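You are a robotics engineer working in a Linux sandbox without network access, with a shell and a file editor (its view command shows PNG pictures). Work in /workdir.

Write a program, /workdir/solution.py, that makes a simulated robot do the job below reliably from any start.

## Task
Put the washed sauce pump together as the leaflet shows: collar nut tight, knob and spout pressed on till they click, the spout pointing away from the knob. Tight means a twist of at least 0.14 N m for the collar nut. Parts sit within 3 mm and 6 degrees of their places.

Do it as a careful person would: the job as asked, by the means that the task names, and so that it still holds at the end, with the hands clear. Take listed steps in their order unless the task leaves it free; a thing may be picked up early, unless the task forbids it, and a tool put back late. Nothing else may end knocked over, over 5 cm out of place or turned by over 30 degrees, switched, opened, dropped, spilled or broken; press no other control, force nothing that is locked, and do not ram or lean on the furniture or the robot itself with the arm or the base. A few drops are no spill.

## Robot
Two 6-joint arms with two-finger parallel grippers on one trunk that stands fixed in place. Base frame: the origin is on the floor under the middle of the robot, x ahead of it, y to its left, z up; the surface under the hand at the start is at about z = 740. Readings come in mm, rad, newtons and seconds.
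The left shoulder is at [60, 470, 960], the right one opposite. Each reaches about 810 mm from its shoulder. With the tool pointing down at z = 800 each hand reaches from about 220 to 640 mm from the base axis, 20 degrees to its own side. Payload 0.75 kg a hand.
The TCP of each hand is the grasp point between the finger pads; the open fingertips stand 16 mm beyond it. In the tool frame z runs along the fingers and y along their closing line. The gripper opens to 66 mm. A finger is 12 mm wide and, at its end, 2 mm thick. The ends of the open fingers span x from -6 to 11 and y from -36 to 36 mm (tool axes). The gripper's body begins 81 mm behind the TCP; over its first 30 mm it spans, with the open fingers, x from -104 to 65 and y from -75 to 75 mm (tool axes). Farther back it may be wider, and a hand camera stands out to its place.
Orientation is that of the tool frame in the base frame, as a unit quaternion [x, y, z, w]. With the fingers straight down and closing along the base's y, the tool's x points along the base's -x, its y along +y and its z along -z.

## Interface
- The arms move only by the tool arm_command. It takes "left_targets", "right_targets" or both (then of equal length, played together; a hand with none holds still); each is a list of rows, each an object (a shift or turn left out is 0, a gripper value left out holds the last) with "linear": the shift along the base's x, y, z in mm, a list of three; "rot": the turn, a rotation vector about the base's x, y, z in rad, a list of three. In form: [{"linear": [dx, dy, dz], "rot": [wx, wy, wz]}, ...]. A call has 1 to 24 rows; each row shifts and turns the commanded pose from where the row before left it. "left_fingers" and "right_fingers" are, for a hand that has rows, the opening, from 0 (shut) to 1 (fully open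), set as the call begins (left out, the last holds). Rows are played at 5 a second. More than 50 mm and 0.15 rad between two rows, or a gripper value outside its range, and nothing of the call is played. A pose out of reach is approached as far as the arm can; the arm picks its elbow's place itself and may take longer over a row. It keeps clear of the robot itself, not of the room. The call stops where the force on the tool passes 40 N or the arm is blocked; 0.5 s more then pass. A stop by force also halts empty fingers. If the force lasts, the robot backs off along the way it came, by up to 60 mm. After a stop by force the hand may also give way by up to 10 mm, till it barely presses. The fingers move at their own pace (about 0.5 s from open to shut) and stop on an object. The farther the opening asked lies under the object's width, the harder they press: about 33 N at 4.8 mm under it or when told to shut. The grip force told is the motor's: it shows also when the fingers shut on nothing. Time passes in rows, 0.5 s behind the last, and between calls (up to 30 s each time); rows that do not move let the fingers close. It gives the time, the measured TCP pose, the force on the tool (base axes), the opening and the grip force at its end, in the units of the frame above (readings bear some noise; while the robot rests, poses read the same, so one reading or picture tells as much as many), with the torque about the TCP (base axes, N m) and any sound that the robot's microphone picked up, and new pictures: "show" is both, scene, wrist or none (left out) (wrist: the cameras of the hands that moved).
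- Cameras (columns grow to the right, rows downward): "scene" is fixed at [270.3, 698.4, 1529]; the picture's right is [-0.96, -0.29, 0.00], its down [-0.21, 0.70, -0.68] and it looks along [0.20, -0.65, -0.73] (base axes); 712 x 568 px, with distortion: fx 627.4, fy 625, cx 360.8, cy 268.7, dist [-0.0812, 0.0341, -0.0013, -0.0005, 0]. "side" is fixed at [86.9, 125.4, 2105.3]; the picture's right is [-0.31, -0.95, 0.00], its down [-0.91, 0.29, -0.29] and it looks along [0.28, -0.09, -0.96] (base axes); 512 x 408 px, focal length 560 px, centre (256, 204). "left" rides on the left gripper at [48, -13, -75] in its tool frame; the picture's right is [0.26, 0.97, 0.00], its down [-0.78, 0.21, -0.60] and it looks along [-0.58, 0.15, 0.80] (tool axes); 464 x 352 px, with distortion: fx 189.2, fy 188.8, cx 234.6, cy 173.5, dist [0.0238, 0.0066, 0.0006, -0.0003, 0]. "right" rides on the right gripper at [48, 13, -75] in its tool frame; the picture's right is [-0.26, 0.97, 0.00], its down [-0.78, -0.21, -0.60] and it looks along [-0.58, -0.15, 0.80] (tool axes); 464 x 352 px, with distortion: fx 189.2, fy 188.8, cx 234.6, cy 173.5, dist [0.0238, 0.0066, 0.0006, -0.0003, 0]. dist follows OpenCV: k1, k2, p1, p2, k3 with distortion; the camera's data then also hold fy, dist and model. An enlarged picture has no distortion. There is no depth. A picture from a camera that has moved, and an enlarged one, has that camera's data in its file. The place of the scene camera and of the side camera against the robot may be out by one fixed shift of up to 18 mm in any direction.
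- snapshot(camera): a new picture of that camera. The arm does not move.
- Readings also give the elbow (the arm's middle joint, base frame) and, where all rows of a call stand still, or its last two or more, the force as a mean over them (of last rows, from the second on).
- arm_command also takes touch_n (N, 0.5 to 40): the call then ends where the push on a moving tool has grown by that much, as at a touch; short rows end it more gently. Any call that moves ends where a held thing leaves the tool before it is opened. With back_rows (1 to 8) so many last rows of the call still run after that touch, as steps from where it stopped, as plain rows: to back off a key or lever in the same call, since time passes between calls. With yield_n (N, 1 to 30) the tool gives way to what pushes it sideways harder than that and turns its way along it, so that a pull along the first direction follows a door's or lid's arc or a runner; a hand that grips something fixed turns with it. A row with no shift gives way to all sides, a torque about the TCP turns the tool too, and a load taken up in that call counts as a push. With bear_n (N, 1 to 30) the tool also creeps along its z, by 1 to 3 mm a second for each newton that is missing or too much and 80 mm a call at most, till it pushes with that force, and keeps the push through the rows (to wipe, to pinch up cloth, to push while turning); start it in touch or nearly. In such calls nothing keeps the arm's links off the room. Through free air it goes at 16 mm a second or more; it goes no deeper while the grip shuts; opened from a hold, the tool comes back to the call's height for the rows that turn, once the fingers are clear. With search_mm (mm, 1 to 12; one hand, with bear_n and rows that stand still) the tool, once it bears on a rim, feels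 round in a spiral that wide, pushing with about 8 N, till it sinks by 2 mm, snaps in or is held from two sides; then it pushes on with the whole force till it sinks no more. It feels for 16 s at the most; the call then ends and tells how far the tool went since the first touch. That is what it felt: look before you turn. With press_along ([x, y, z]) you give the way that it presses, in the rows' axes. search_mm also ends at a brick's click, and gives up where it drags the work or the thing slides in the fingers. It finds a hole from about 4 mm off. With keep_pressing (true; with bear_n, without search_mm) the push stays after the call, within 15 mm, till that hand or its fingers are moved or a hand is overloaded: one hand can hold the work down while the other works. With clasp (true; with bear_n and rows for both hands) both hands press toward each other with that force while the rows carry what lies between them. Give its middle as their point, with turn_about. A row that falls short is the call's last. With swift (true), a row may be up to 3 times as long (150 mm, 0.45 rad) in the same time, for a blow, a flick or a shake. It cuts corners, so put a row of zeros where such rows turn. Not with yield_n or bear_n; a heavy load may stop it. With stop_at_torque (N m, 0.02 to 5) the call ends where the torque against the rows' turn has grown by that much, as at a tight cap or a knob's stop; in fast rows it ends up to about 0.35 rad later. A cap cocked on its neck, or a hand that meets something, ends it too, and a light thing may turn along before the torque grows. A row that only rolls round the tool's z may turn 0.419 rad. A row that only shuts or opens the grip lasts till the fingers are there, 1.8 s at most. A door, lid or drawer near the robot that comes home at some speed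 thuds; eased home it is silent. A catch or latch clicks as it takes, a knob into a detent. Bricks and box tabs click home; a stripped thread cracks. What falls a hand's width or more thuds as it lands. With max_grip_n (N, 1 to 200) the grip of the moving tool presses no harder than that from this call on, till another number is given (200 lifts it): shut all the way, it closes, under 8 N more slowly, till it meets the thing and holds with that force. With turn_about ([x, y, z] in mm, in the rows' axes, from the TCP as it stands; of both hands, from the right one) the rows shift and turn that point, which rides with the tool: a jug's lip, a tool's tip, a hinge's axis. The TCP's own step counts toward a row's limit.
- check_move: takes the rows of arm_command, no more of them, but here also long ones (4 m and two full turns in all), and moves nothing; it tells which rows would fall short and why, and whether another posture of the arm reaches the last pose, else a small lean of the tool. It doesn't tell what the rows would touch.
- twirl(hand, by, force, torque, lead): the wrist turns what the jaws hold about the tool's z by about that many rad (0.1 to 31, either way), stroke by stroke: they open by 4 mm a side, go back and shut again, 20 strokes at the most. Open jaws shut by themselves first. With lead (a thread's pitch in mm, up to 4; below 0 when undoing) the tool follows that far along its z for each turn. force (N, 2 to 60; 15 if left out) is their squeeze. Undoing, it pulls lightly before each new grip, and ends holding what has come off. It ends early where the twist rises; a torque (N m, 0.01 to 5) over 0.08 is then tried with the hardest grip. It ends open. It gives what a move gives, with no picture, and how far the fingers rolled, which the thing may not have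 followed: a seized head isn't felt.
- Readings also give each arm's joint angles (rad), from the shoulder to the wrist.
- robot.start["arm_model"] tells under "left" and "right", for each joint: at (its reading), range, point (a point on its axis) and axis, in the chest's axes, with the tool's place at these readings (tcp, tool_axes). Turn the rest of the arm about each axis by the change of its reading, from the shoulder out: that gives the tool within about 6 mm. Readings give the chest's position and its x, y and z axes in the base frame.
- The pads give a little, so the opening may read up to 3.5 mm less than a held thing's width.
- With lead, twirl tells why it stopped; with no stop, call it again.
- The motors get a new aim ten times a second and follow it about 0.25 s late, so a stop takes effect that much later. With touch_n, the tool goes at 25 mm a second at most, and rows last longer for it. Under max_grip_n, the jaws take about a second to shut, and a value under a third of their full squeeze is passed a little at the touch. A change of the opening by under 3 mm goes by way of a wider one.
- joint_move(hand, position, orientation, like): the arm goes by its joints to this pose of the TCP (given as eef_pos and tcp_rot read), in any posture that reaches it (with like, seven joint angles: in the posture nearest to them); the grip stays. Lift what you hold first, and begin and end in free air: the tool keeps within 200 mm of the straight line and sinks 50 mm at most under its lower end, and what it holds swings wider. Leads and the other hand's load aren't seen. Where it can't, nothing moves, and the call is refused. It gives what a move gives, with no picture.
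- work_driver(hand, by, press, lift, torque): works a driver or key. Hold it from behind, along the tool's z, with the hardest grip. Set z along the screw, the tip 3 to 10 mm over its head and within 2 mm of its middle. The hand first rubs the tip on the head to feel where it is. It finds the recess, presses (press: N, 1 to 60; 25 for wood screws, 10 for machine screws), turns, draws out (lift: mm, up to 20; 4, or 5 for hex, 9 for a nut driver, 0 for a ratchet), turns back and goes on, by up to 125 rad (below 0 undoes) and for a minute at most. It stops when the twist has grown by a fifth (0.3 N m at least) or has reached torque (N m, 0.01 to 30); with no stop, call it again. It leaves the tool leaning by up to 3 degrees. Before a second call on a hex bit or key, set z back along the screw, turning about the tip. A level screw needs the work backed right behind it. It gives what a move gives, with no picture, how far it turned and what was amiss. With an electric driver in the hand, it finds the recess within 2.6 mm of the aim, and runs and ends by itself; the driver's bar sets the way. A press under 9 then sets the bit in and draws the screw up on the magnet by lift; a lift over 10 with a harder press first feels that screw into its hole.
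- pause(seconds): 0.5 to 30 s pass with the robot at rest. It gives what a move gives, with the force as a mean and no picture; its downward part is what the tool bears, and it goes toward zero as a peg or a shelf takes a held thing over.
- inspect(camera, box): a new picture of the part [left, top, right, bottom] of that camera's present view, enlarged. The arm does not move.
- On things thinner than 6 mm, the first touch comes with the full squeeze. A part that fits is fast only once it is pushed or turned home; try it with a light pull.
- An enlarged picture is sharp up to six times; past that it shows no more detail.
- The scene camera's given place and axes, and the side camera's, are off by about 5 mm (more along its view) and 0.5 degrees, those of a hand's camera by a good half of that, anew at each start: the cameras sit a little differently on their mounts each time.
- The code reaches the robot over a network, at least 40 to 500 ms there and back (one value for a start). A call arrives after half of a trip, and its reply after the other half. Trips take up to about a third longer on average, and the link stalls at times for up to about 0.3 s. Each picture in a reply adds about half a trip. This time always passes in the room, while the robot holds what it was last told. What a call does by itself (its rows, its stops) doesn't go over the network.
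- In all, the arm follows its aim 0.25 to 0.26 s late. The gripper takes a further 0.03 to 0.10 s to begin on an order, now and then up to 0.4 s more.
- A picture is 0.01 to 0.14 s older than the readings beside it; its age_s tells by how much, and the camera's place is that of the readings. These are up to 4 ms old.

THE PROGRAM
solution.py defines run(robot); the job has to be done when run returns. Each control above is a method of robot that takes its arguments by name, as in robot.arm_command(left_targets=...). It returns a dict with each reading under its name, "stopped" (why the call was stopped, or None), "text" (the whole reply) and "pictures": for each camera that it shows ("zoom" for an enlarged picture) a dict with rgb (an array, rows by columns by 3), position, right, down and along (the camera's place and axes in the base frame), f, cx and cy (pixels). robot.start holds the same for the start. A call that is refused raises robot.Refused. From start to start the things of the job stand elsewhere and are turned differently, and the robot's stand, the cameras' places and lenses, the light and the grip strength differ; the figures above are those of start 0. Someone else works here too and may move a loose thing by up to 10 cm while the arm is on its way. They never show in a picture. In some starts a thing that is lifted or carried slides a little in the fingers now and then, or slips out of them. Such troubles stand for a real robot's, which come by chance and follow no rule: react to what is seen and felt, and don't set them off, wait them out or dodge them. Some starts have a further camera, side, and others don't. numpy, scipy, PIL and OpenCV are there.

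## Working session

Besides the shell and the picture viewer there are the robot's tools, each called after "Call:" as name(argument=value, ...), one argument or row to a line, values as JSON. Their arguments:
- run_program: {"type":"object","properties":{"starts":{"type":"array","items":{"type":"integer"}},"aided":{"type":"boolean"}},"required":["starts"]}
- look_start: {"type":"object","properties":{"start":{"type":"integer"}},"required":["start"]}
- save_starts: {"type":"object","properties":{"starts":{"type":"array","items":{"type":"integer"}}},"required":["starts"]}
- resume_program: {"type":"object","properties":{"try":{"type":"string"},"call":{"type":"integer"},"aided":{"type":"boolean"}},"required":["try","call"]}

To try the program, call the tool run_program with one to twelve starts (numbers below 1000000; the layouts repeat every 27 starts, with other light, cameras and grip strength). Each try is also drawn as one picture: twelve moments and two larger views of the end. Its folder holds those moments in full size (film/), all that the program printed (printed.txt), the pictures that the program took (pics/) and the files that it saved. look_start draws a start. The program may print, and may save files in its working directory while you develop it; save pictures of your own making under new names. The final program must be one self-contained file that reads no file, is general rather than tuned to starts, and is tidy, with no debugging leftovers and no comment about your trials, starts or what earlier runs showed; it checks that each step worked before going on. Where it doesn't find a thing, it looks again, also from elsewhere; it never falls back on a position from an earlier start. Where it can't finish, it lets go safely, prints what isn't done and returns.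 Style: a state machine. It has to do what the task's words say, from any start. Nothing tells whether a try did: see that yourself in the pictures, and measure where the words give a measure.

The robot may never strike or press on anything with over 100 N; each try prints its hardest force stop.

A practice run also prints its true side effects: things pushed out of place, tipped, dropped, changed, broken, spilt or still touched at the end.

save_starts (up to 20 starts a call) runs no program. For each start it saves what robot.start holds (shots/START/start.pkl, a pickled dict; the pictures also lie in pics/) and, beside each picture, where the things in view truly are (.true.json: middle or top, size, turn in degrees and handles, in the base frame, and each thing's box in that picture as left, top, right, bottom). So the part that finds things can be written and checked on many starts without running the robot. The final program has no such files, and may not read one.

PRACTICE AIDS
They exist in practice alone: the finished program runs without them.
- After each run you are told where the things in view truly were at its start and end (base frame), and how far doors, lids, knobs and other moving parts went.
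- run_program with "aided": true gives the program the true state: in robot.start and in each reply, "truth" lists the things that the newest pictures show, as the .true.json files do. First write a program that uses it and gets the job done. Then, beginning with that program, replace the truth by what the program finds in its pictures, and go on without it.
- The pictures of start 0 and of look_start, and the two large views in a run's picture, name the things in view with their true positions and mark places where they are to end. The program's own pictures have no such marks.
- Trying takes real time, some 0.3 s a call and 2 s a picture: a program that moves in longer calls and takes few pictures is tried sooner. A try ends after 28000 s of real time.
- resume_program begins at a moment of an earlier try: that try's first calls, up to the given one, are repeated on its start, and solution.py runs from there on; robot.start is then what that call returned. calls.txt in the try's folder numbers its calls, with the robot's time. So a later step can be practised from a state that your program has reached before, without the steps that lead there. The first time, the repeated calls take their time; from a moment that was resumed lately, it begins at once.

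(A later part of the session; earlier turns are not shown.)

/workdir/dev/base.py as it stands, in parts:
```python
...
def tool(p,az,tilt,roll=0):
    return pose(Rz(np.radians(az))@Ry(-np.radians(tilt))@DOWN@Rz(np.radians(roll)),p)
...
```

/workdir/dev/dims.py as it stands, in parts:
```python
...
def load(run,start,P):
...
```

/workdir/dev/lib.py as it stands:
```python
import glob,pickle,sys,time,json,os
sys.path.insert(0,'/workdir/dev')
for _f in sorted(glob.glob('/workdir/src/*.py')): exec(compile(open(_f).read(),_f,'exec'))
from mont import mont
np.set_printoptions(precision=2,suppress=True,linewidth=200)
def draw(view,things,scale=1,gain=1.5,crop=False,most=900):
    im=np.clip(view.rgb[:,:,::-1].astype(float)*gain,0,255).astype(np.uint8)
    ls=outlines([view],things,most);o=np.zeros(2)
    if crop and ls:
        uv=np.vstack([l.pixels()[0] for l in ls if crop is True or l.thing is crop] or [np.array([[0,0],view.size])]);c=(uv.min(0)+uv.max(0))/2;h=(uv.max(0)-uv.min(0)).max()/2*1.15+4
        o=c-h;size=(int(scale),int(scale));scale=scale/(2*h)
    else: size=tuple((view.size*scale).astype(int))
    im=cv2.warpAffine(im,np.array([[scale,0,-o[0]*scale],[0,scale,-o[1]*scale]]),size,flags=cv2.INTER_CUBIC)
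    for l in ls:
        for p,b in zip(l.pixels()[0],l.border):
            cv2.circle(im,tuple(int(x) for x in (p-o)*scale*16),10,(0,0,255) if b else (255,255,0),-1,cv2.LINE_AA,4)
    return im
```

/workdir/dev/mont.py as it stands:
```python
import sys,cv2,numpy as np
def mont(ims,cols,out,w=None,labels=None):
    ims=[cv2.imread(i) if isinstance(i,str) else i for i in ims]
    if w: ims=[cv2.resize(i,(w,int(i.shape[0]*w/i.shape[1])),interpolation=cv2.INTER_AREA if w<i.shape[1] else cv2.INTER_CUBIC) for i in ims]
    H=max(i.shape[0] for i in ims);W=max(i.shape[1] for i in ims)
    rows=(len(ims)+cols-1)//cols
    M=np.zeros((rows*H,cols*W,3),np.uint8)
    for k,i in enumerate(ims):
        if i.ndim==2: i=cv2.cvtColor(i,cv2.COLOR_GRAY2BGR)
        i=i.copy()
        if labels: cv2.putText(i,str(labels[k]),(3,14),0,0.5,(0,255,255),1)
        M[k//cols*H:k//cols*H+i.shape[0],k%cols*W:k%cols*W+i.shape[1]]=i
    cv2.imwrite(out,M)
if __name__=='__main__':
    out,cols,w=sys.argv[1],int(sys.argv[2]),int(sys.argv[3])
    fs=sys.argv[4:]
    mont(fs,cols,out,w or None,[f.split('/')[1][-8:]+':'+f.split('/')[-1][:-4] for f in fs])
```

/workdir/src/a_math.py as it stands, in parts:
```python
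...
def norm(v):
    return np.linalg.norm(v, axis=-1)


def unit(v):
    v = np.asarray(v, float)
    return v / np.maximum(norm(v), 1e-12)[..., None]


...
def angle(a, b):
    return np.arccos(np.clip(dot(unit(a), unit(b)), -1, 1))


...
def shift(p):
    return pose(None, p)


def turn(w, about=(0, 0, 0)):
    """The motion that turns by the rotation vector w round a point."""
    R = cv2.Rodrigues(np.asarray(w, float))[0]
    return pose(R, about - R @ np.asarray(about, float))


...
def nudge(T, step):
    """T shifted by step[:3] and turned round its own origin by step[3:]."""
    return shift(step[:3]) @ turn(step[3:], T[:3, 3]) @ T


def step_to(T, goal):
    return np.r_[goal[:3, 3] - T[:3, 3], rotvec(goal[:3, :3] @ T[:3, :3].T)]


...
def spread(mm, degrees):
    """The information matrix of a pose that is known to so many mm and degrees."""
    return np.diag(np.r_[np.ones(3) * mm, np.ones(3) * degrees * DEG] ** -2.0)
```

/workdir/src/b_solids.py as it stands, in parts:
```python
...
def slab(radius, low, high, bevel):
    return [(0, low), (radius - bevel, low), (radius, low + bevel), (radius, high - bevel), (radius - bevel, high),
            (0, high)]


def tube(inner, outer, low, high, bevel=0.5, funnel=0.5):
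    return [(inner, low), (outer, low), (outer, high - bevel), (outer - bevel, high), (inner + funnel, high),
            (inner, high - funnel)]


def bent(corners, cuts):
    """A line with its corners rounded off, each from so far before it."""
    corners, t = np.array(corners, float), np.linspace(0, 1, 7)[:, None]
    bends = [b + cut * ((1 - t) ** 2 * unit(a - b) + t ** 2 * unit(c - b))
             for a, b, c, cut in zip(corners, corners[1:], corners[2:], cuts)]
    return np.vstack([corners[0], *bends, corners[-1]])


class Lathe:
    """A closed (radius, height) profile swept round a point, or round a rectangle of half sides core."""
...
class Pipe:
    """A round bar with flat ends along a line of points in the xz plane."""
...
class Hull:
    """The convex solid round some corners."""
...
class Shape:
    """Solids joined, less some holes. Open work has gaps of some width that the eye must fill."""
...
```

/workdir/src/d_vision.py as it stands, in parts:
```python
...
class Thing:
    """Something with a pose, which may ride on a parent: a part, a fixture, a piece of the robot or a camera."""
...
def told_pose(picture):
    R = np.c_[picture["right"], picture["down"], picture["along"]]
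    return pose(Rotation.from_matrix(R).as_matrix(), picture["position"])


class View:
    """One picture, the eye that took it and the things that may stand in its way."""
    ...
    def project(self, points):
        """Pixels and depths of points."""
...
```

View /workdir/v/a.png

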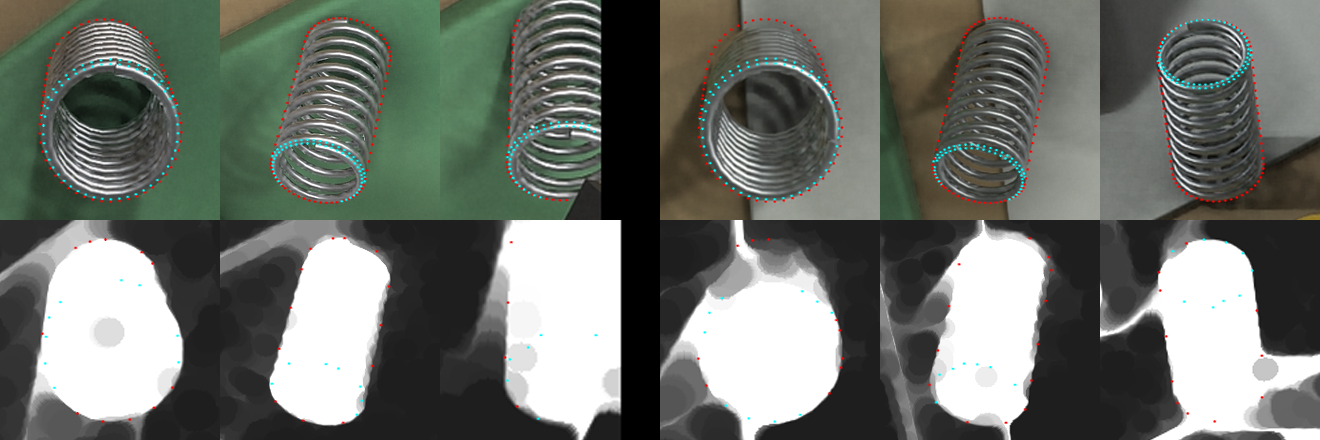

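```bash
cd /workdir && cat > src/c_shapes.py <<'E'
# ---------------------------------------------------------------- what the pump, its board and the hands look like

TABLE, BOARD_TOP = 740.0, 752.0
BARREL_X, OUTLET_X, MOUTH = -25.0, 30.0, 112.0
JAR_FLOOR, JAR_RIM, LID_SKIRT = 8.0, 95.0, 9.0


def jar_guide(side, across, width, length):
    section = (0, JAR_FLOOR), (0, 12), (3.8, 21.7), (7.5, 19.5), (7.4, JAR_FLOOR)
    return Hull("cream", [((side * (width + u), v)[::-1 if across else 1]) + (z,)
                          for v in (-length, length) for u, z in section])


def finger_sides(z):
    """The inner and the outer face of a finger, from the side of the opening."""
    return 0.1 + 0.1 * (16 - z), min(2.4 + 0.47 * (16 - z), 25)


def finger_shape(side):
    plates = ([(8, 16), (-1.5, 16), (20.5, -40), (9.5, -40)],
              [(5, 15), (-1.5, 16), (-21, -38), (-26, -52), (-17.5, -56), (-11, -38)],
              [(19.5, -40), (9.5, -40)] + arc((19.7, -51.5), 8.3, 50, -70, 5),
              [(-27, -54), (-20, -62), (-19, -78), (18, -78), (18, -58)])
    return Shape(*[Hull("black", [(x, side * y, z) for x, z in plate for y in finger_sides(z)], 2) for plate in plates])


def finger_balls():
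    """Balls (x, y, z, radius) that fill one finger."""
    balls = []
    for z in 15, 12, 8, 3, -3, -10, -18, -28, -40, -52, -66:
        inner, outer = finger_sides(z)
        r, back, front = (outer - inner) / 2, max(-1.5 - 0.361 * (16 - z), -27), 8 + 0.26 * (16 - z)
        balls += [(x, inner + r, z, r) for x in np.linspace(back + r, front - r, 3)]
    return np.array(balls)


BOARD = Shape(Lathe("green", slab(2.5, -12, 0, 1.2), core=(137.2, 307), pitch=6),
              Lathe("green", tube(8.5, 14, 0, 22), (-85, -200, 0)), Lathe("green", tube(13.4, 17, 0, 7), (-85, 160, 0)),
              Lathe("green", slab(7.3, -1, 11.7, 1), (-85, 218, 0)),
              *[Lathe("green", tube(4, 6.3, 0, 9), (-85, y, 0)) for y in (-92, -145)])
LEAFLET = Shape(Hull("white", [(x + t, y, z) for x, z in ((0, 0), (134, 265)) for t in (0, 1.5) for y in (-210, 210)], 12))
JAR = Shape(Lathe("cream", [(0, 0), (9.1, 0), (14, 4.9), (14, 93.5), (12.7, JAR_RIM), (9.8, JAR_RIM), (8.5, 93.5),
                            (8.5, JAR_FLOOR), (0, JAR_FLOOR)], core=(61, 36)),
            *[jar_guide(side, *size) for side in (-1, 1) for size in ((True, 19, 44), (False, 44, 19))])
BODY = Shape(Lathe("steel", slab(2, 0, 15, 1), core=(40.7, 16)),
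             Lathe("steel", [(13.9, 15), (16, 15), (16, 84), (19.5, 84), (19.5, 87), (16, 87), (16, 110.5),
                             (14.5, MOUTH), (13.9, MOUTH)], (BARREL_X, 0, 0)),
             Lathe("steel", [(9.4, 15), (11.5, 15), (11.5, 110.5), (10, MOUTH), (9.4, MOUTH)], (OUTLET_X, 0, 0)))
LID = Shape(Lathe("steel", [(0, LID_SKIRT), (14.4, LID_SKIRT), (14.4, 11), (0, 11)], core=(61.6, 36.6)),
            *[box("steel", (x - 1, -17.6, 11), (x + 1, 17.6, 31)) for x in (-74.2, 74.2)],
            holes=tuple(Lathe("steel", [(0, LID_SKIRT), (r, LID_SKIRT), (r, 11), (0, 11)], (x, 0, 0))
                        for x, r in ((BARREL_X, 17), (OUTLET_X, 12.5))))
BALL = Shape(Lathe("red", [(0, -7)] + arc((0, 0), 7, -80, 80, 17) + [(0, 7)]))
SPRING = Shape(Lathe("steel", slab(11.8, 0, 44.5, 0.8)), gaps=5)
PLUNGER = Shape(Lathe("white", slab(12.4, 0, 13.8, 1.3)),
                Lathe("steel", [(0, 13.8), (5, 13.8), (5, 81), (3.7, 82), (3.7, 92.7), (2.4, 94), (0, 94)]))
NUT = Shape(Lathe("black", [(17, 0), (22.2, 0), (22.2, 26), (20.7, 27.5), (5.8, 27.5), (5.8, 24), (17, 24)]))
RING = Shape(Lathe("yellow", [(5.5, 1), (6.5, 0), (10.5, 0), (10.9, 0.4)] + tube(5.5, 10.9, 0, 12, 0.4, 1)[2:], pitch=2))
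KNOB = Shape(Lathe("black", [(0, 12), (4.2, 12), (4.2, 0), (14.8, 0), (17.7, 5.5), (18, 11), (17.7, 16.5), (15, 22),
                             (0, 22)]))
SPOUT = Shape(Lathe("white", [(0, 0), (6.7, 0), (8.2, 1.5), (8.2, 18), (12, 18), (12, 32), (9, 34), (0, 34)]),
              Pipe("white", bent([(0, 0, 30), (0, 0, 60), (62, 0, 60), (70, 0, 40)], (13.8, 8.8)), 6))
FINGERS = finger_shape(1), finger_shape(-1)
PALM = Shape(box("black", (-39, -76, -103), (26, 76, -78), 30), box("black", (-45, -32, -215), (32, 32, -103), 30),
             box("black", (-114, -26, -132), (-43, 26, -88), 30), box("black", (26, -28, -100), (65, 28, -68), 30))
FINGER_BALLS = finger_balls()
PALM_BALLS = np.array([(x, y, -91, 14) for x in (-8, 5) for y in np.linspace(-64, 64, 7)]
                      + [(x, y, -91, 14) for x in (-26, 14) for y in (-20, 20)]
                      + [(x, y, z, 17) for x, z in ((-98, -104), (-76, -115)) for y in (-11, 11)]
                      + [(-52, 0, -118, 14), (-26, 0, -115, 20), (34, 0, -92, 13)]
                      + [(0, 0, z, 33) for z in (-135, -165, -200)])
E
cat > src/e_arm.py <<'E'
# ---------------------------------------------------------------- one arm

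UPPER, CROOK, FORE, HAND = np.hypot(59.55, 300), np.arctan2(59.55, 300), 300.0, 199.75
LOWEST = np.array([-3.054, -1.815, 0.035, -3.054, -1.833, -3.054])
HIGHEST = np.array([3.054, 1.222, 3.107, 3.054, 2.199, 3.054])


def about(axis, a):
    """Poses that turn by the angles a round the x, y or z axis (0, 1, 2)."""
    T = np.tile(np.eye(4), np.shape(a) + (1, 1))
    i, j = (axis + 1) % 3, (axis + 2) % 3
    T[..., i, i] = T[..., j, j] = np.cos(a)
    T[..., j, i], T[..., i, j] = np.sin(a), -np.sin(a)
    return T


def weight_on(q):
    """Roughly the torque that the arm's weight puts on each joint (N m)."""
    (_, _, _, s3, s4, _), (_, _, _, c3, c4, _) = np.sin(q).T, np.cos(q).T
    s, c = np.sin(q.T[1] + q.T[2]), np.cos(q.T[1] + q.T[2])
    elbow = 4 * s + 0.8 * (s * c4 + c * c3 * s4)
    return np.array([0 * s, 6 * np.sin(q.T[1] + CROOK) + elbow, elbow, -0.8 * s * s3 * s4,
                     0.8 * (c * s4 + s * c3 * c4), 0 * s]).T


class Linkage:
    """Where joint readings truly put a hand: the arm's geometry, with errors that are learnt from its camera.

    The errors are a step of the whole arm, an offset and a sag of each joint, and a passing step of the hand.
    """
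    PASSING = np.r_[[1.5] * 3, [0.5 * DEG] * 3] ** 2
    GRAIN = np.r_[[0.4] * 3, [0.08 * DEG] * 3] ** 2

    def __init__(self, side, q):
        self.side, self.shoulder = side, np.array([60, -470 * side, 960.0])
        self.errors = np.zeros(24)
        self.doubt = np.diag(np.r_[np.r_[[30] * 3, np.array([0.5, 0.5, 0.7, 0.7, 0.7, 1, 4, 3, 4]) * DEG,
                                         0, 0.002, 0.002, 0.015, 0.015, 0] ** 2, self.PASSING])
        self.learn(q, self.true_pose(q), inv(inv(self.pose_doubt(q)) + spread(12, 90)))

    def frames(self, q):
        """The frames of the six joints and of the tool, by the book."""
        q, s = np.asarray(q).T, self.side
        links = (shift(self.shoulder) @ about(2, s * q[0]), about(1, q[1]),
                 shift((59.55, 0, 300)) @ about(1, q[2] - np.pi / 2), shift(FORE * X) @ about(0, s * q[3]),
                 about(1, q[4]), about(0, s * q[5]), shift(HAND * X) @ about(1, np.pi / 2))
        return list(itertools.accumulate(links, np.matmul))

    def jacobian(self, q):
        *joints, tool = self.frames(q)
        axes = np.array([T[:3, k] * (1 if k == 1 else self.side) for T, k in zip(joints, (2, 1, 1, 0, 1, 0))])
        return np.c_[np.cross(axes, tool[:3, 3] - np.array(joints)[:, :3, 3]), axes].T

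    def book_joints(self, T, bend):
        """Joint angles for tool poses by the book, with the wrist bent the one way (1) or the other (-1)."""
        wrist = T[..., :3, 3] - HAND * T[..., :3, 2] - self.shoulder
        way, span = np.arctan2(wrist[..., 1], wrist[..., 0]), np.clip(norm(wrist), 20, UPPER + FORE - 1e-3)
        slope = angle(wrist, Z)
        upper = slope - np.arccos((UPPER ** 2 + span ** 2 - FORE ** 2) / (2 * UPPER * span)) - CROOK
        fore = slope + np.arccos((FORE ** 2 + span ** 2 - UPPER ** 2) / (2 * FORE * span))
        M = about(1, np.pi / 2 - fore) @ about(2, -way) @ T
        return np.stack([self.side * way, upper, fore - upper,
                         self.side * np.arctan2(bend * M[..., 1, 2], -bend * M[..., 2, 2]),
                         bend * np.arccos(np.clip(M[..., 0, 2], -1, 1)),
                         self.side * np.arctan2(bend * M[..., 0, 1], -bend * M[..., 0, 0])], -1)

    def offsets(self, q, errors):
        return errors[6:12] + errors[12:18] * weight_on(q)

    def ends(self, errors):
        return shift(errors[:3]) @ turn(errors[3:6], self.shoulder), nudge(np.eye(4), errors[18:])

    def true_pose(self, q, errors=None):
        errors = self.errors if errors is None else errors
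        base, hand = self.ends(errors)
        return base @ self.frames(q + self.offsets(q, errors))[-1] @ hand

    def joints(self, T, bend):
        """The readings at which the hand truly has these poses."""
        base, hand = self.ends(self.errors)
        true = self.book_joints(inv(base) @ T @ inv(hand), bend)
        return true - self.offsets(true - self.offsets(true, self.errors), self.errors)

    def nearest(self, T, like):
        both = np.array([self.joints(T, bend) for bend in (1, -1)])
        both += 2 * np.pi * np.rint((like - both) / (2 * np.pi))
        return both[np.argmin(norm(both - like))]

    def slopes(self, q):
        T = self.true_pose(q)
        return np.array([step_to(T, self.true_pose(q, self.errors + 1e-5 * e)) for e in np.eye(24)]).T / 1e-5

    def pose_doubt(self, q):
        J = self.slopes(q)
        return J @ self.doubt @ J.T

    def learn(self, q, T, doubt):
        """Takes in that the hand was seen at T, which leaves it in so much doubt."""
        J = self.slopes(q)
        before = J @ self.doubt @ J.T
        gain = self.doubt @ J.T @ inv(before)
        for _ in range(4):
            self.errors = self.errors + gain @ step_to(self.true_pose(q), T)
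        self.doubt = self.doubt - gain @ (before - doubt) @ gain.T
        self.doubt = (self.doubt + self.doubt.T) / 2

    def forget(self, moved):
        """Lets the passing error fade as the joints move."""
        kept = np.r_[np.ones(18), np.full(6, np.exp(-moved / 0.6))]
        self.errors, self.doubt = self.errors * kept, self.doubt * np.outer(kept, kept)
        self.doubt[18:, 18:] += np.diag((1 - kept[18:] ** 2) * self.PASSING + (moved > 0) * self.GRAIN)


class Stopped(Exception):
    """The robot ended a move early."""


class Arm:
    """Moves one arm by its joints, making up for their friction, and keeps track of its hand."""
    SLACK = np.array([0.003, 0.006, 0.008, 0.002, 0.002, 0.002])

    def __init__(self, robot, name):
        self.robot, self.name, self.side = robot, name, 1 if name == "right" else -1
        self.q = np.delete(robot.start[name + "_joint angles"], 2)
        self.links = Linkage(self.side, self.q)
        self.hand = Thing(PALM, margin=3)
        self.fingers = [Thing(shape, None, self.hand, 1.2) for shape in FINGERS]
        self.read(robot.start)
        self.eye = Thing(None, inv(self.links.frames(self.q)[-1]) @ told_pose(robot.start["pictures"][name]), self.hand)
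        self.aim, self.leads = self.q, np.array([-self.SLACK, self.SLACK])
        self.held = None

    def read(self, reply):
        q = np.delete(reply[self.name + "_joint angles"], 2)
        missing = reply[self.name + "_eef_pos"] - self.links.frames(q)[-1][:3, 3]
        q += np.clip(np.linalg.pinv(self.links.jacobian(q)[:3]) @ missing, -5e-4, 5e-4)
        self.links.forget(norm(q - self.q))
        self.q, self.hand.T = q, self.links.true_pose(q)
        self.force, self.torque = (np.array(reply[self.name + key]) for key in ("_wrist_force", "_ft_torque"))
        self.width, self.reply = reply[self.name + "_gripper_width"], reply
        for finger, side in zip(self.fingers, (1, -1)):
            finger.local = shift(side * self.width / 2 * Y)

    def jump(self, q):
        """Lets the robot find its own way to these joint angles, which also tells where it aims."""
        T = self.links.frames(q)[-1]
        self.read(self.robot.joint_move(hand=self.name, position=T[:3, 3].tolist(), like=np.insert(q, 2, 0).tolist(),
                                        orientation=Rotation.from_matrix(T[:3, :3]).as_quat().tolist()))
        self.aim, self.leads = q, q - self.q + np.array([-self.SLACK, self.SLACK])

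    def send(self, aims, opening=None, **options):
        """Has the motors aim at these joint angles in turn."""
        poses, rows = self.links.frames(np.vstack([self.aim, *aims]))[-1], []
        for step in map(step_to, poses, poses[1:]):
            n = int(max(norm(step[:3]) / 49, norm(step[3:]) / 0.147)) + 1
            rows += [{"linear": (step[:3] / n).tolist(), "rot": (step[3:] / n).tolist()}] * n
        if opening is not None:
            options[self.name + "_fingers"] = float(np.clip(opening / 66, 0, 1))
        for first in range(0, len(rows), 24):
            self.read(self.robot.arm_command(**{self.name + "_targets": rows[first:first + 24]}, **options))
            if self.reply["stopped"]:
                self.aim = self.q
                raise Stopped(self.reply["stopped"])
        self.aim = aims[-1]

    def follow(self, path, **options):
        """Takes the joints along a path. Each aim leads its joint by what it takes to move it that way."""
        aims, lead, moved, last = [], self.aim - self.q, np.zeros(6), self.q
        for q in path:
            way = np.where(abs(q - last) > 7e-4, np.sign(q - last), 0)
            lead = np.where(way > 0, self.leads[1], np.where(way < 0, self.leads[0], lead))
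            moved, last = np.where(way, way, moved), np.where(way, q, last)
            aims.append(last + lead)
        far = abs(path[-1] - self.q).max() > 0.1
        self.send(aims, **options)
        lead = self.aim - self.q
        if far:
            self.leads = lead + self.SLACK * (np.array([[-1], [1]]) - moved)
        self.leads = np.array([np.where(moved < 0, lead, np.minimum(self.leads[0], lead)),
                               np.where(moved > 0, lead, np.maximum(self.leads[1], lead))])

    def line(self, goal, pace, start=None):
        """The joint path that takes the hand straight to a pose, at so many mm a row."""
        path = [self.q if start is None else start]
        T = self.links.true_pose(path[0])
        step = step_to(T, goal)
        n = int(max(norm(step[:3]), 250 * norm(step[3:])) / pace) + 1
        for share in np.arange(1, n + 1) / n:
            path.append(self.links.nearest(nudge(T, share * step), path[-1]))
        return np.array(path[1:])

    def glide(self, goal, pace=10, **options):
        self.follow(self.line(goal, pace), **options)
E
cat > dev/build.py <<'E'
import glob,sys
s='\n\n'.join(open(f).read() for f in sorted(glob.glob('/workdir/src/*.py')))
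for f in sys.argv[1:]: s+='\n\n'+open(f'/workdir/dev/{f}.py').read()
open('/workdir/solution.py','w').write(s)
compile(s,'solution.py','exec');print(len(s.splitlines()),'lines')
E
cat > /tmp/t.py <<'E'
import sys,time; sys.path.insert(0,'/workdir/dev')
t=time.time()
from lib import *
print(time.time()-t)
eyes=[]
for d in sorted(glob.glob('shots/*')):
    S=pickle.load(open(d+'/start.pkl','rb'));eyes.append([S['pictures'][c]['position'] for c in('scene','side')])
eyes=np.array(eyes);print(eyes[:,0].round().astype(int).tolist(), eyes[:,1].min(0),eyes[:,1].max(0))
G=np.array([(x,y,750) for x in np.linspace(280,710,10) for y in np.linspace(-420,400,16)])
def occl(side,q,eye):
    L=Linkage(side,q);F=L.frames(q);pts=np.vstack([np.linspace(F[i][:3,3],F[j][:3,3],7) for i,j in((1,2),(2,3),(3,6))]);r=np.r_[[50]*7,[45]*7,45,50,75,85,70,45,30]
    w=unit(G-eye);d=norm(np.cross(w[:,None],(pts-eye)[None]));return (d<r).any(1).mean()
for q in ([-.9,-.7,2.1,0,1.5,0],[-.5,-.7,2.1,0,1.5,0],[-.2,-.9,2.3,0,1.5,0],[.3,-1.2,2.4,0,1.8,0],[-.5,-1.2,2.4,0,1.8,0],[-.5,0,1.7,0,1.4,0],[-1.3,-.7,2.1,0,1.5,0]):
    q=np.array(q,float);o=np.array([[occl(-1,q,e)+occl(1,q,e) for e in E] for E in eyes]);print(q,Linkage(-1,q).frames(q)[-1][:3,3],o.mean(0),o.max(0))
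E
python3 /tmp/t.py
```

```text
0.868034839630127
[[270, 698, 1529], [-330, 658, 2234], [458, -502, 1528], [413, -453, 1578], [437, 692, 1902], [217, 743, 1429], [596, 600, 1384], [764, -560, 1514], [762, -487, 1656], [450, 667, 1407], [510, 602, 1449], [182, 974, 1698], [699, 371, 1632], [417, 661, 1517], [-529, 842, 1827], [781, 429, 1650], [234, 617, 1390], [196, 715, 1435], [230, 784, 1370], [729, 920, 1592], [322, 603, 1538], [241, 726, 1481], [357, 817, 1907], [168, 558, 1616], [352, 728, 1414], [548, 758, 1439], [260, 748, 1458], [324, 935, 1613], [446, 942, 1621], [239, 1098, 1558], [-9, -600, 1908], [259, 721, 1484], [698, -530, 1540], [548, 862, 1866], [631, -364, 1609], [123, 1064, 1551], [411, 1295, 1700], [682, -642, 1486], [669, 1036, 1656], [632, -473, 1637]] [ -43.8 -439.6 1718.7] [ 685.2  364.2 2149.4]
[-0.9 -0.7  2.1  0.   1.5  0. ] [ 181.65  623.3  1084.86] [0.02 0.  ] [0.44 0.  ]
[-0.5 -0.7  2.1  0.   1.5  0. ] [ 231.75  563.83 1084.86] [0.06 0.  ] [0.38 0.  ]
[-0.2 -0.9  2.3  0.   1.5  0. ] [ 202.54  498.9  1050.17] [0.02 0.  ] [0.33 0.  ]
[ 0.3 -1.2  2.4  0.   1.8  0. ] [ 107.54  455.29 1035.17] [0.01 0.  ] [0.24 0.  ]
[-0.5 -1.2  2.4  0.   1.8  0. ] [ 103.67  493.86 1035.17] [0.01 0.  ] [0.31 0.  ]
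[-0.5  0.   1.7  0.   1.4  0. ] [ 380.63  645.16 1021.77] [0.14 0.  ] [0.89 0.  ]
[-1.3 -0.7  2.1  0.   1.5  0. ] [ 112.35  658.57 1084.86] [0.01 0.  ] [0.47 0.  ]
```

```bash
cd /workdir && cat >> src/d_vision.py <<'E'


class Camera:
    """One of the robot's cameras, which can be asked for pictures."""

    def __init__(self, robot, name, eye):
        self.robot, self.name, self.eye = robot, name, eye
        self.first = View(robot.start["pictures"][name], eye)

    def whole(self, screens):
        return View(self.robot.snapshot(camera=self.name)["pictures"][self.name], self.eye, screens)

    def window(self, points):
        uv = np.clip(self.first.project(points)[0], 0, self.first.size)
        return uv.min(0), uv.max(0)

    def enlarge(self, middle, share):
        size = np.ceil(self.first.size * np.clip(share, 1 / 6, 1))
        corner = np.clip(np.rint(middle - size / 2), 0, self.first.size - size)
        window = np.r_[corner, corner + size].astype(int).tolist()
        return self.robot.inspect(camera=self.name, box=window)["pictures"]["zoom"]

    def close_up(self, points, screens):
        low, high = self.window(points)
        return View(self.enlarge((low + high) / 2, max((high - low) / self.first.size)), self.eye, screens)

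    def mosaic(self, points, mm_a_pixel, screens):
        """One sharp view of all these points, put together from enlarged pictures."""
        (low, high), size = self.window(points), self.first.size
        share = np.clip(mm_a_pixel * self.first.f[0] / self.first.project(points.mean(0))[1], 1 / 6, 1)
        counts = np.ceil((high - low + 1) / (0.93 * share * size)).astype(int)
        tiles = [self.enlarge(low + (high - low) * (np.array(cell) + 0.5) / counts, share) for cell in np.ndindex(*counts)]
        f = tiles[0]["f"]
        centres = [np.array([tile["cx"], tile["cy"]]) * f / tile["f"] for tile in tiles]
        centre = np.max(centres, 0)
        rgb = np.zeros((*(centre - np.min(centres, 0) + size).astype(int)[::-1], 3), np.uint8)
        for tile, own in zip(tiles, centres):
            warp = np.c_[np.eye(2) * f / tile["f"], centre - own]
            cv2.warpAffine(np.asarray(tile["rgb"]), warp, rgb.shape[1::-1], rgb, cv2.INTER_CUBIC, cv2.BORDER_TRANSPARENT)
        return View({"rgb": rgb, "f": f, "cx": centre[0], "cy": centre[1]}, self.eye, screens)
E
cat > dev/t_survey.py <<'E'
import pickle,time,os
np.set_printoptions(precision=2,suppress=True,linewidth=200)
def run(robot):
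    log=open('log.txt','w')
    def P(*a): print(*a,file=log,flush=True)
    start=int(os.getcwd().split('start')[-1]);t0=time.time()
    arms=[Arm(robot,h) for h in('left','right')]
    cams=[Camera(robot,c,Thing(None,told_pose(robot.start['pictures'][c]))) for c in('scene','side') if c in robot.start['pictures']]
    G=np.array([(x,y,750) for x in np.linspace(280,710,10) for y in np.linspace(-420,400,16)])
    def occl(A,q,eye):
        F=A.links.frames(q);pts=np.vstack([np.linspace(F[i][:3,3],F[j][:3,3],7) for i,j in((1,2),(2,3),(3,6))]);r=np.r_[[50]*7,[45]*7,45,50,75,85,70,45,30]
        w=unit(G-eye);d=norm(np.cross(w[:,None],(pts-eye)[None]));return (d<r).any(1).mean()
    for A in arms:
        A.park=min([np.array([a,-.9,2.25,0,1.5,0]) for a in(.5,0,-.6,-1.2)],key=lambda q:occl(A,q,cams[0].eye.T[:3,3]))
        A.jump(A.park);P(A.park,A.reply['t'],time.time()-t0)
    area=np.array(list(itertools.product((250,760),(-480,480),(740,800))))
    D={}
    for c in cams:
        v=c.mosaic(area,.8,[]);D[c.name]=dict(rgb=v.rgb,f=v.f[0],cx=v.centre[0]+.5,cy=v.centre[1]+.5);P(v.size,time.time()-t0)
    pickle.dump(dict(D=D,start=robot.start,q=[A.q for A in arms]),open('data.pkl','wb'))
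    if start not in(0,9): return
    R=[]
    for A in arms:
        osend=A.send
        def send(*a,**k):
            osend(*a,**k);R.append((A.side,A.aim,A.q,A.force,A.torque,A.reply['t']))
        A.send=send
        az=A.side*.75
        for r,tilt in((400,20),(670,38),(540,10),(480,-20)):
            T=shift(A.links.shoulder+[r*np.cos(az),r*np.sin(az),-20])@about(2,az+.3)@about(1,np.pi-tilt*DEG)
            q=A.links.nearest(T,A.q);A.follow(np.linspace(A.q,q,int(abs(q-A.q).sum()/.14)+2)[1:])
            P('at',r,tilt,step_to(A.hand.T,T)[:3],((A.aim-A.q)*1e3).round())
            for i in range(2):
                A.read(robot.pause(seconds=2));P('  creep',((A.aim-A.q)*1e3).round())
            for d in((0,0,-30),(3,0,0),(0,3,0),(-3,-3,0),(0,0,-8),(0,0,20)):
                T=shift(d)@T;o=[]
                for i in range(4):
                    A.glide(T);o.append(step_to(A.hand.T,T)[:3].round(1))
                    if norm(o[-1])<.8: break
                P('  ',d,*o,(A.leads*1e3).round().astype(int).tolist())
        A.follow(np.linspace(A.q,A.park,20)[1:])
    pickle.dump(R,open('moves.pkl','wb'))
E
python3 dev/build.py t_survey
```

```text
900 lines
```

Call:
run_program(
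  starts=[0,4,5,9,10,12,14,15],
  aided=true,
)

```text
start 0: the program ran to its end; ended at 238 s after 213 calls; force stops 0; side effects: none; picture: runs/008_start0/film.png
truly, at the start (base frame, mm): pump body middle [448.0, -167.0, 808.0], turned -40.0 degrees; jar lid middle [524.0, 284.0, 768.0], turned 103.0 degrees; valve ball middle [390.0, -42.0, 766.0], turned 90.0 degrees; valve ball middle [390.0, -95.0, 766.0], turned 90.0 degrees; pump spring middle [529.0, 161.0, 774.0], turned 3.0 degrees; pump plunger middle [310.0, 368.0, 787.0], turned 118.0 degrees; portion ring middle [590.0, -123.0, 758.0], turned -50.0 degrees; portion ring middle [317.0, 142.0, 746.0], turned 1.0 degrees; collar nut middle [316.0, 47.0, 760.0], turned -180.0 degrees; plunger knob middle [287.0, 216.0, 751.0], turned -90.0 degrees; pump spout middle [610.0, 49.0, 764.0], turned -89.0 degrees; sauce jar middle [525.0, 50.0, 799.0], turned -90.0 degrees; draining board middle [475.0, 50.0, 757.0], turned -90.0 degrees
truly, at the end (base frame, mm): pump body middle [448.0, -167.0, 808.0], turned -40.0 degrees; jar lid middle [524.0, 284.0, 768.0], turned 103.0 degrees; valve ball middle [390.0, -42.0, 766.0], turned 90.0 degrees; valve ball middle [390.0, -95.0, 766.0], turned 90.0 degrees; pump spring middle [529.0, 161.0, 774.0], turned 3.0 degrees; pump plunger middle [310.0, 368.0, 787.0], turned 118.0 degrees; portion ring middle [590.0, -123.0, 758.0], turned -50.0 degrees; portion ring middle [317.0, 142.0, 746.0], turned 1.0 degrees; collar nut middle [316.0, 47.0, 760.0], turned -180.0 degrees; plunger knob middle [287.0, 216.0, 751.0], turned -90.0 degrees; pump spout middle [610.0, 49.0, 764.0], turned -89.0 degrees; red napkin middle [386.0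, 506.0, 765.0], its own corners [[406.0, 493.0, 743.0], [313.0, 586.0, 743.0], [307.0, 543.0, 743.0], [381.0, 459.0, 743.0]], 24% lying open; folded teal t-shirt middle [478.0, -514.0, 769.0], turned -89.0 degrees

start 4: the program ran to its end; ended at 10 s after 15 calls; force stops 0; side effects: none; picture: runs/008_start4/film.png
truly, at the start (base frame, mm): pump body middle [476.0, -210.0, 808.0], turned -115.0 degrees; jar lid middle [346.0, 119.0, 768.0], turned -175.0 degrees; valve ball middle [390.0, -42.0, 766.0], turned 90.0 degrees; valve ball middle [390.0, -95.0, 766.0], turned 90.0 degrees; pump spring middle [307.0, 296.0, 751.0], turned -90.0 degrees; pump plunger middle [425.0, 335.0, 799.0], turned 21.0 degrees; portion ring middle [635.0, 110.0, 746.0], turned -60.0 degrees; portion ring middle [347.0, -214.0, 758.0], turned -73.0 degrees; collar nut middle [319.0, -18.0, 761.0], turned -21.0 degrees; plunger knob middle [490.0, 378.0, 752.0], turned 47.0 degrees; pump spout middle [591.0, -123.0, 762.0], turned -145.0 degrees; sauce jar middle [525.0, 50.0, 799.0], turned -90.0 degrees; draining board middle [475.0, 50.0, 757.0], turned -90.0 degrees; red napkin middle [386.0, 506.0, 765.0], its own corners [[406.0, 493.0, 743.0], [313.0, 586.0, 743.0], [307.0, 543.0, 743.0], [382.0, 458.0, 743.0]], 24% lying open
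truly, at the end (base frame, mm): pump body middle [476.0, -210.0, 808.0], turned -115.0 degrees; jar lid middle [346.0, 119.0, 768.0], turned -175.0 degrees; valve ball middle [390.0, -42.0, 766.0], turned 90.0 degrees; valve ball middle [390.0, -95.0, 766.0], turned 90.0 degrees; pump spring middle [307.0, 296.0, 751.0], turned -90.0 degrees; pump plunger middle [425.0, 335.0, 799.0], turned 21.0 degrees; portion ring middle [635.0, 110.0, 746.0], turned -60.0 degrees; portion ring middle [347.0, -214.0, 758.0], turned -73.0 degrees; collar nut middle [319.0, -18.0, 761.0], turned -21.0 degrees; plunger knob middle [490.0, 378.0, 752.0], turned 47.0 degrees; pump spout middle [591.0, -123.0, 762.0], turned -145.0 degrees; red napkin middle [386.0, 506.0, 765.0], its own corners [[406.0, 493.0, 743.0], [313.0, 586.0, 743.0], [307.0, 543.0, 743.0], [382.0, 458.0, 743.0]], 24% lying open; folded teal t-shirt middle [478.0, -514.0, 769.0], turned -89.0 degrees; folded teal t-shirt middle [495.0, -509.0, 749.0], turned -91.0 degrees

start 5: the program ran to its end; ended at 9 s after 15 calls; force stops 0; side effects: none; picture: runs/008_start5/film.png
truly, at the start (base frame, mm): pump body middle [577.0, -229.0, 808.0], turned -73.0 degrees; jar lid middle [593.0, 206.0, 768.0], turned 28.0 degrees; valve ball middle [390.0, -92.0, 766.0], turned 90.0 degrees; valve ball middle [390.0, -145.0, 766.0], turned 90.0 degrees; pump spring middle [444.0, 345.0, 764.0], turned 80.0 degrees; pump plunger middle [352.0, 100.0, 799.0], turned -128.0 degrees; portion ring middle [443.0, 291.0, 758.0], turned 80.0 degrees; portion ring middle [346.0, -204.0, 758.0], turned 127.0 degrees; collar nut middle [298.0, 39.0, 754.0], turned -121.0 degrees; plunger knob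 middle [341.0, 195.0, 763.0], turned 123.0 degrees; pump spout middle [471.0, -229.0, 764.0], turned 145.0 degrees; sauce jar middle [525.0, 0.0, 799.0], turned -90.0 degrees; draining board middle [475.0, 0.0, 757.0], turned -90.0 degrees
truly, at the end (base frame, mm): pump body middle [577.0, -229.0, 808.0], turned -73.0 degrees; jar lid middle [593.0, 206.0, 768.0], turned 28.0 degrees; valve ball middle [390.0, -92.0, 766.0], turned 90.0 degrees; valve ball middle [390.0, -145.0, 766.0], turned 90.0 degrees; pump spring middle [444.0, 345.0, 764.0], turned 80.0 degrees; pump plunger middle [352.0, 100.0, 799.0], turned -128.0 degrees; portion ring middle [443.0, 291.0, 758.0], turned 80.0 degrees; portion ring middle [346.0, -204.0, 758.0], turned 127.0 degrees; collar nut middle [298.0, 39.0, 754.0], turned -121.0 degrees; plunger knob middle [341.0, 195.0, 763.0], turned 123.0 degrees; pump spout middle [471.0, -229.0, 764.0], turned 145.0 degrees; red napkin middle [386.0, 456.0, 765.0], its own corners [[406.0, 443.0, 743.0], [313.0, 536.0, 743.0], [307.0, 493.0, 743.0], [382.0, 408.0, 743.0]], 24% lying open; folded teal t-shirt middle [478.0, -564.0, 769.0], turned -89.0 degrees

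start 9: the program ran to its end; ended at 280 s after 211 calls; force stops 0; side effects: none; picture: runs/008_start9/film.png
truly, at the start (base frame, mm): pump body middle [626.0, -260.0, 808.0], turned -79.0 degrees; jar lid middle [608.0, 220.0, 768.0], turned -5.0 degrees; valve ball middle [440.0, -92.0, 766.0], turned 90.0 degrees; valve ball middle [440.0, -145.0, 766.0], turned 90.0 degrees; pump spring middle [351.0, 157.0, 762.0], turned 9.0 degrees; pump plunger middle [486.0, 203.0, 799.0], turned 41.0 degrees; portion ring middle [463.0, 262.0, 758.0], turned -46.0 degrees; portion ring middle [502.0, -254.0, 758.0], turned 30.0 degrees; collar nut middle [388.0, -147.0, 766.0], turned -116.0 degrees; plunger knob middle [394.0, 268.0, 763.0], turned 167.0 degrees; pump spout middle [392.0, -246.0, 762.0], turned 66.0 degrees; draining board middle [525.0, 0.0, 757.0], turned -90.0 degrees; sauce jar middle [575.0, 0.0, 799.0], turned -90.0 degrees; red napkin middle [436.0, 456.0, 765.0], its own corners [[456.0, 443.0, 743.0], [363.0, 536.0, 743.0], [357.0, 494.0, 743.0], [431.0, 409.0, 743.0]], 24% lying open
truly, at the end (base frame, mm): pump body middle [626.0, -260.0, 808.0], turned -79.0 degrees; jar lid middle [608.0, 220.0, 768.0], turned -5.0 degrees; valve ball middle [440.0, -92.0, 766.0], turned 90.0 degrees; valve ball middle [440.0, -145.0, 766.0], turned 90.0 degrees; pump spring middle [351.0, 157.0, 762.0], turned 9.0 degrees; pump plunger middle [486.0, 203.0, 799.0], turned 41.0 degrees; portion ring middle [463.0, 262.0, 758.0], turned -46.0 degrees; portion ring middle [502.0, -254.0, 758.0], turned 30.0 degrees; collar nut middle [388.0, -147.0, 766.0], turned -116.0 degrees; plunger knob middle [394.0, 268.0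, 763.0], turned 167.0 degrees; pump spout middle [392.0, -246.0, 762.0], turned 66.0 degrees; red napkin middle [436.0, 456.0, 765.0], its own corners [[456.0, 443.0, 743.0], [363.0, 536.0, 743.0], [357.0, 494.0, 743.0], [431.0, 409.0, 743.0]], 24% lying open

start 10: the program ran to its end; ended at 7 s after 18 calls; force stops 0; side effects: none; picture: runs/008_start10/film.png
truly, at the start (base frame, mm): pump body middle [630.0, -170.0, 806.0], turned 49.0 degrees; jar lid middle [633.0, 259.0, 766.0], turned 172.0 degrees; valve ball middle [390.0, -42.0, 766.0], turned 90.0 degrees; valve ball middle [390.0, -95.0, 766.0], turned 90.0 degrees; pump spring middle [336.0, 199.0, 774.0], turned -158.0 degrees; pump plunger middle [440.0, 264.0, 799.0], turned 9.0 degrees; portion ring middle [453.0, 344.0, 758.0], turned 110.0 degrees; portion ring middle [517.0, -83.0, 758.0], turned -84.0 degrees; collar nut middle [628.0, 104.0, 762.0], turned -147.0 degrees; plunger knob middle [337.0, 340.0, 763.0], turned -180.0 degrees; pump spout middle [405.0, 36.0, 764.0], turned 132.0 degrees; sauce jar middle [525.0, 50.0, 799.0], turned -90.0 degrees; draining board middle [475.0, 50.0, 757.0], turned -90.0 degrees
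truly, at the end (base frame, mm): pump body middle [630.0, -170.0, 806.0], turned 49.0 degrees; jar lid middle [633.0, 259.0, 766.0], turned 172.0 degrees; valve ball middle [390.0, -42.0, 766.0], turned 90.0 degrees; valve ball middle [390.0, -95.0, 766.0], turned 90.0 degrees; pump spring middle [336.0, 199.0, 774.0], turned -158.0 degrees; pump plunger middle [440.0, 264.0, 799.0], turned 9.0 degrees; portion ring middle [453.0, 344.0, 758.0], turned 110.0 degrees; portion ring middle [517.0, -83.0, 758.0], turned -84.0 degrees; collar nut middle [628.0, 104.0, 762.0], turned -147.0 degrees; plunger knob middle [337.0, 340.0, 763.0], turned -180.0 degrees; pump spout middle [405.0, 36.0, 764.0], turned 132.0 degrees; red napkin middle [386.0, 506.0, 765.0], its own corners [[406.0, 493.0, 743.0], [313.0, 586.0, 743.0], [307.0, 543.0, 743.0], [381.0, 459.0, 743.0]], 24% lying open; folded teal t-shirt middle [478.0, -514.0, 769.0], turned -89.0 degrees; folded teal t-shirt middle [495.0, -509.0, 749.0], turned -91.0 degrees

start 12: the program ran to its end; ended at 9 s after 18 calls; force stops 0; side effects: none; picture: runs/008_start12/film.png
truly, at the start (base frame, mm): pump body middle [590.0, -204.0, 808.0], turned 140.0 degrees; jar lid middle [703.0, 270.0, 768.0], turned -124.0 degrees; valve ball middle [490.0, -42.0, 766.0], turned 90.0 degrees; valve ball middle [490.0, -95.0, 766.0], turned 90.0 degrees; pump spring middle [393.0, 117.0, 762.0], turned 115.0 degrees; pump plunger middle [364.0, -38.0, 747.0], turned 84.0 degrees; portion ring middle [452.0, -127.0, 758.0], turned 94.0 degrees; portion ring middle [527.0, -87.0, 758.0], turned -72.0 degrees; collar nut middle [532.0, 216.0, 766.0], turned -21.0 degrees; plunger knob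 middle [454.0, 253.0, 763.0], turned -111.0 degrees; pump spout middle [435.0, -191.0, 760.0], turned -48.0 degrees; draining board middle [575.0, 50.0, 757.0], turned -90.0 degrees; sauce jar middle [625.0, 50.0, 799.0], turned -90.0 degrees
truly, at the end (base frame, mm): pump body middle [590.0, -204.0, 808.0], turned 140.0 degrees; jar lid middle [703.0, 270.0, 768.0], turned -124.0 degrees; valve ball middle [490.0, -42.0, 766.0], turned 90.0 degrees; valve ball middle [490.0, -95.0, 766.0], turned 90.0 degrees; pump spring middle [393.0, 117.0, 762.0], turned 115.0 degrees; pump plunger middle [364.0, -38.0, 747.0], turned 84.0 degrees; portion ring middle [452.0, -127.0, 758.0], turned 94.0 degrees; portion ring middle [527.0, -87.0, 758.0], turned -72.0 degrees; collar nut middle [532.0, 216.0, 766.0], turned -21.0 degrees; plunger knob middle [454.0, 253.0, 763.0], turned -111.0 degrees; pump spout middle [435.0, -191.0, 760.0], turned -48.0 degrees; red napkin middle [486.0, 506.0, 765.0], its own corners [[506.0, 493.0, 743.0], [413.0, 586.0, 743.0], [407.0, 543.0, 743.0], [482.0, 458.0, 743.0]], 24% lying open

start 14: the program ran to its end; ended at 5 s after 15 calls; force stops 0; side effects: none; picture: runs/008_start14/film.png
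truly, at the start (base frame, mm): pump body middle [381.0, 105.0, 808.0], turned 81.0 degrees; jar lid middle [561.0, 275.0, 768.0], turned 57.0 degrees; valve ball middle [390.0, -42.0, 766.0], turned 90.0 degrees; valve ball middle [390.0, -95.0, 766.0], turned 90.0 degrees; pump spring middle [308.0, -46.0, 751.0], turned 90.0 degrees; pump plunger middle [613.0, 135.0, 799.0], turned -115.0 degrees; portion ring middle [610.0, 60.0, 758.0], turned 122.0 degrees; portion ring middle [303.0, 124.0, 746.0], turned 164.0 degrees; collar nut middle [308.0, 223.0, 754.0], turned 60.0 degrees; plunger knob middle [355.0, 375.0, 754.0], turned 149.0 degrees; pump spout middle [449.0, -253.0, 762.0], turned 58.0 degrees; sauce jar middle [525.0, 50.0, 799.0], turned -90.0 degrees; draining board middle [475.0, 50.0, 757.0], turned -90.0 degrees
truly, at the end (base frame, mm): pump body middle [381.0, 105.0, 808.0], turned 81.0 degrees; jar lid middle [561.0, 275.0, 768.0], turned 57.0 degrees; valve ball middle [390.0, -42.0, 766.0], turned 90.0 degrees; valve ball middle [390.0, -95.0, 766.0], turned 90.0 degrees; pump spring middle [308.0, -46.0, 751.0], turned 90.0 degrees; pump plunger middle [613.0, 135.0, 799.0], turned -115.0 degrees; portion ring middle [610.0, 60.0, 758.0], turned 122.0 degrees; portion ring middle [303.0, 124.0, 746.0], turned 164.0 degrees; collar nut middle [308.0, 223.0, 754.0], turned 60.0 degrees; plunger knob middle [355.0, 375.0, 754.0], turned 149.0 degrees; pump spout middle [449.0, -253.0, 762.0], turned 58.0 degrees; red napkin middle [386.0, 506.0, 765.0], its own corners [[406.0, 493.0, 743.0], [313.0, 586.0, 743.0], [307.0, 543.0, 743.0], [381.0, 459.0, 743.0]], 24% lying open; folded teal t-shirt middle [478.0, -514.0, 769.0],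 turned -89.0 degrees; folded teal t-shirt middle [495.0, -509.0, 749.0], turned -91.0 degrees

start 15: the program ran to its end; ended at 7 s after 18 calls; force stops 0; side effects: none; picture: runs/008_start15/film.png
truly, at the start (base frame, mm): pump body middle [691.0, -225.0, 759.0], turned 114.0 degrees; jar lid middle [535.0, 55.0, 768.0], turned -90.0 degrees; valve ball middle [390.0, -242.0, 766.0], turned 90.0 degrees; valve ball middle [390.0, -295.0, 766.0], turned 90.0 degrees; pump spring middle [370.0, -207.0, 774.0], turned 136.0 degrees; pump plunger middle [628.0, 77.0, 787.0], turned 61.0 degrees; portion ring middle [364.0, -77.0, 758.0], turned 76.0 degrees; portion ring middle [595.0, -394.0, 758.0], turned 57.0 degrees; collar nut middle [316.0, 100.0, 760.0], turned -161.0 degrees; plunger knob middle [446.0, 175.0, 754.0], turned -4.0 degrees; pump spout middle [378.0, -411.0, 764.0], turned 86.0 degrees; draining board middle [475.0, -150.0, 757.0], turned -90.0 degrees; sauce jar middle [525.0, -150.0, 799.0], turned -90.0 degrees; red napkin middle [386.0, 306.0, 765.0], its own corners [[406.0, 293.0, 743.0], [313.0, 386.0, 743.0], [307.0, 343.0, 743.0], [382.0, 258.0, 743.0]], 24% lying open; folded teal t-shirt middle [478.0, -714.0, 769.0], turned -89.0 degrees; folded teal t-shirt middle [495.0, -709.0, 749.0], turned -91.0 degrees
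truly, at the end (base frame, mm): pump body middle [691.0, -225.0, 759.0], turned 114.0 degrees; jar lid middle [535.0, 55.0, 768.0], turned -90.0 degrees; valve ball middle [390.0, -242.0, 766.0], turned 90.0 degrees; valve ball middle [390.0, -295.0, 766.0], turned 90.0 degrees; pump spring middle [370.0, -207.0, 774.0], turned 136.0 degrees; pump plunger middle [628.0, 77.0, 787.0], turned 61.0 degrees; portion ring middle [364.0, -77.0, 758.0], turned 76.0 degrees; portion ring middle [595.0, -394.0, 758.0], turned 57.0 degrees; collar nut middle [316.0, 100.0, 760.0], turned -161.0 degrees; plunger knob middle [446.0, 175.0, 754.0], turned -4.0 degrees; pump spout middle [378.0, -411.0, 764.0], turned 86.0 degrees; red napkin middle [386.0, 306.0, 765.0], its own corners [[406.0, 293.0, 743.0], [313.0, 386.0, 743.0], [307.0, 343.0, 743.0], [382.0, 258.0, 743.0]], 24% lying open
```

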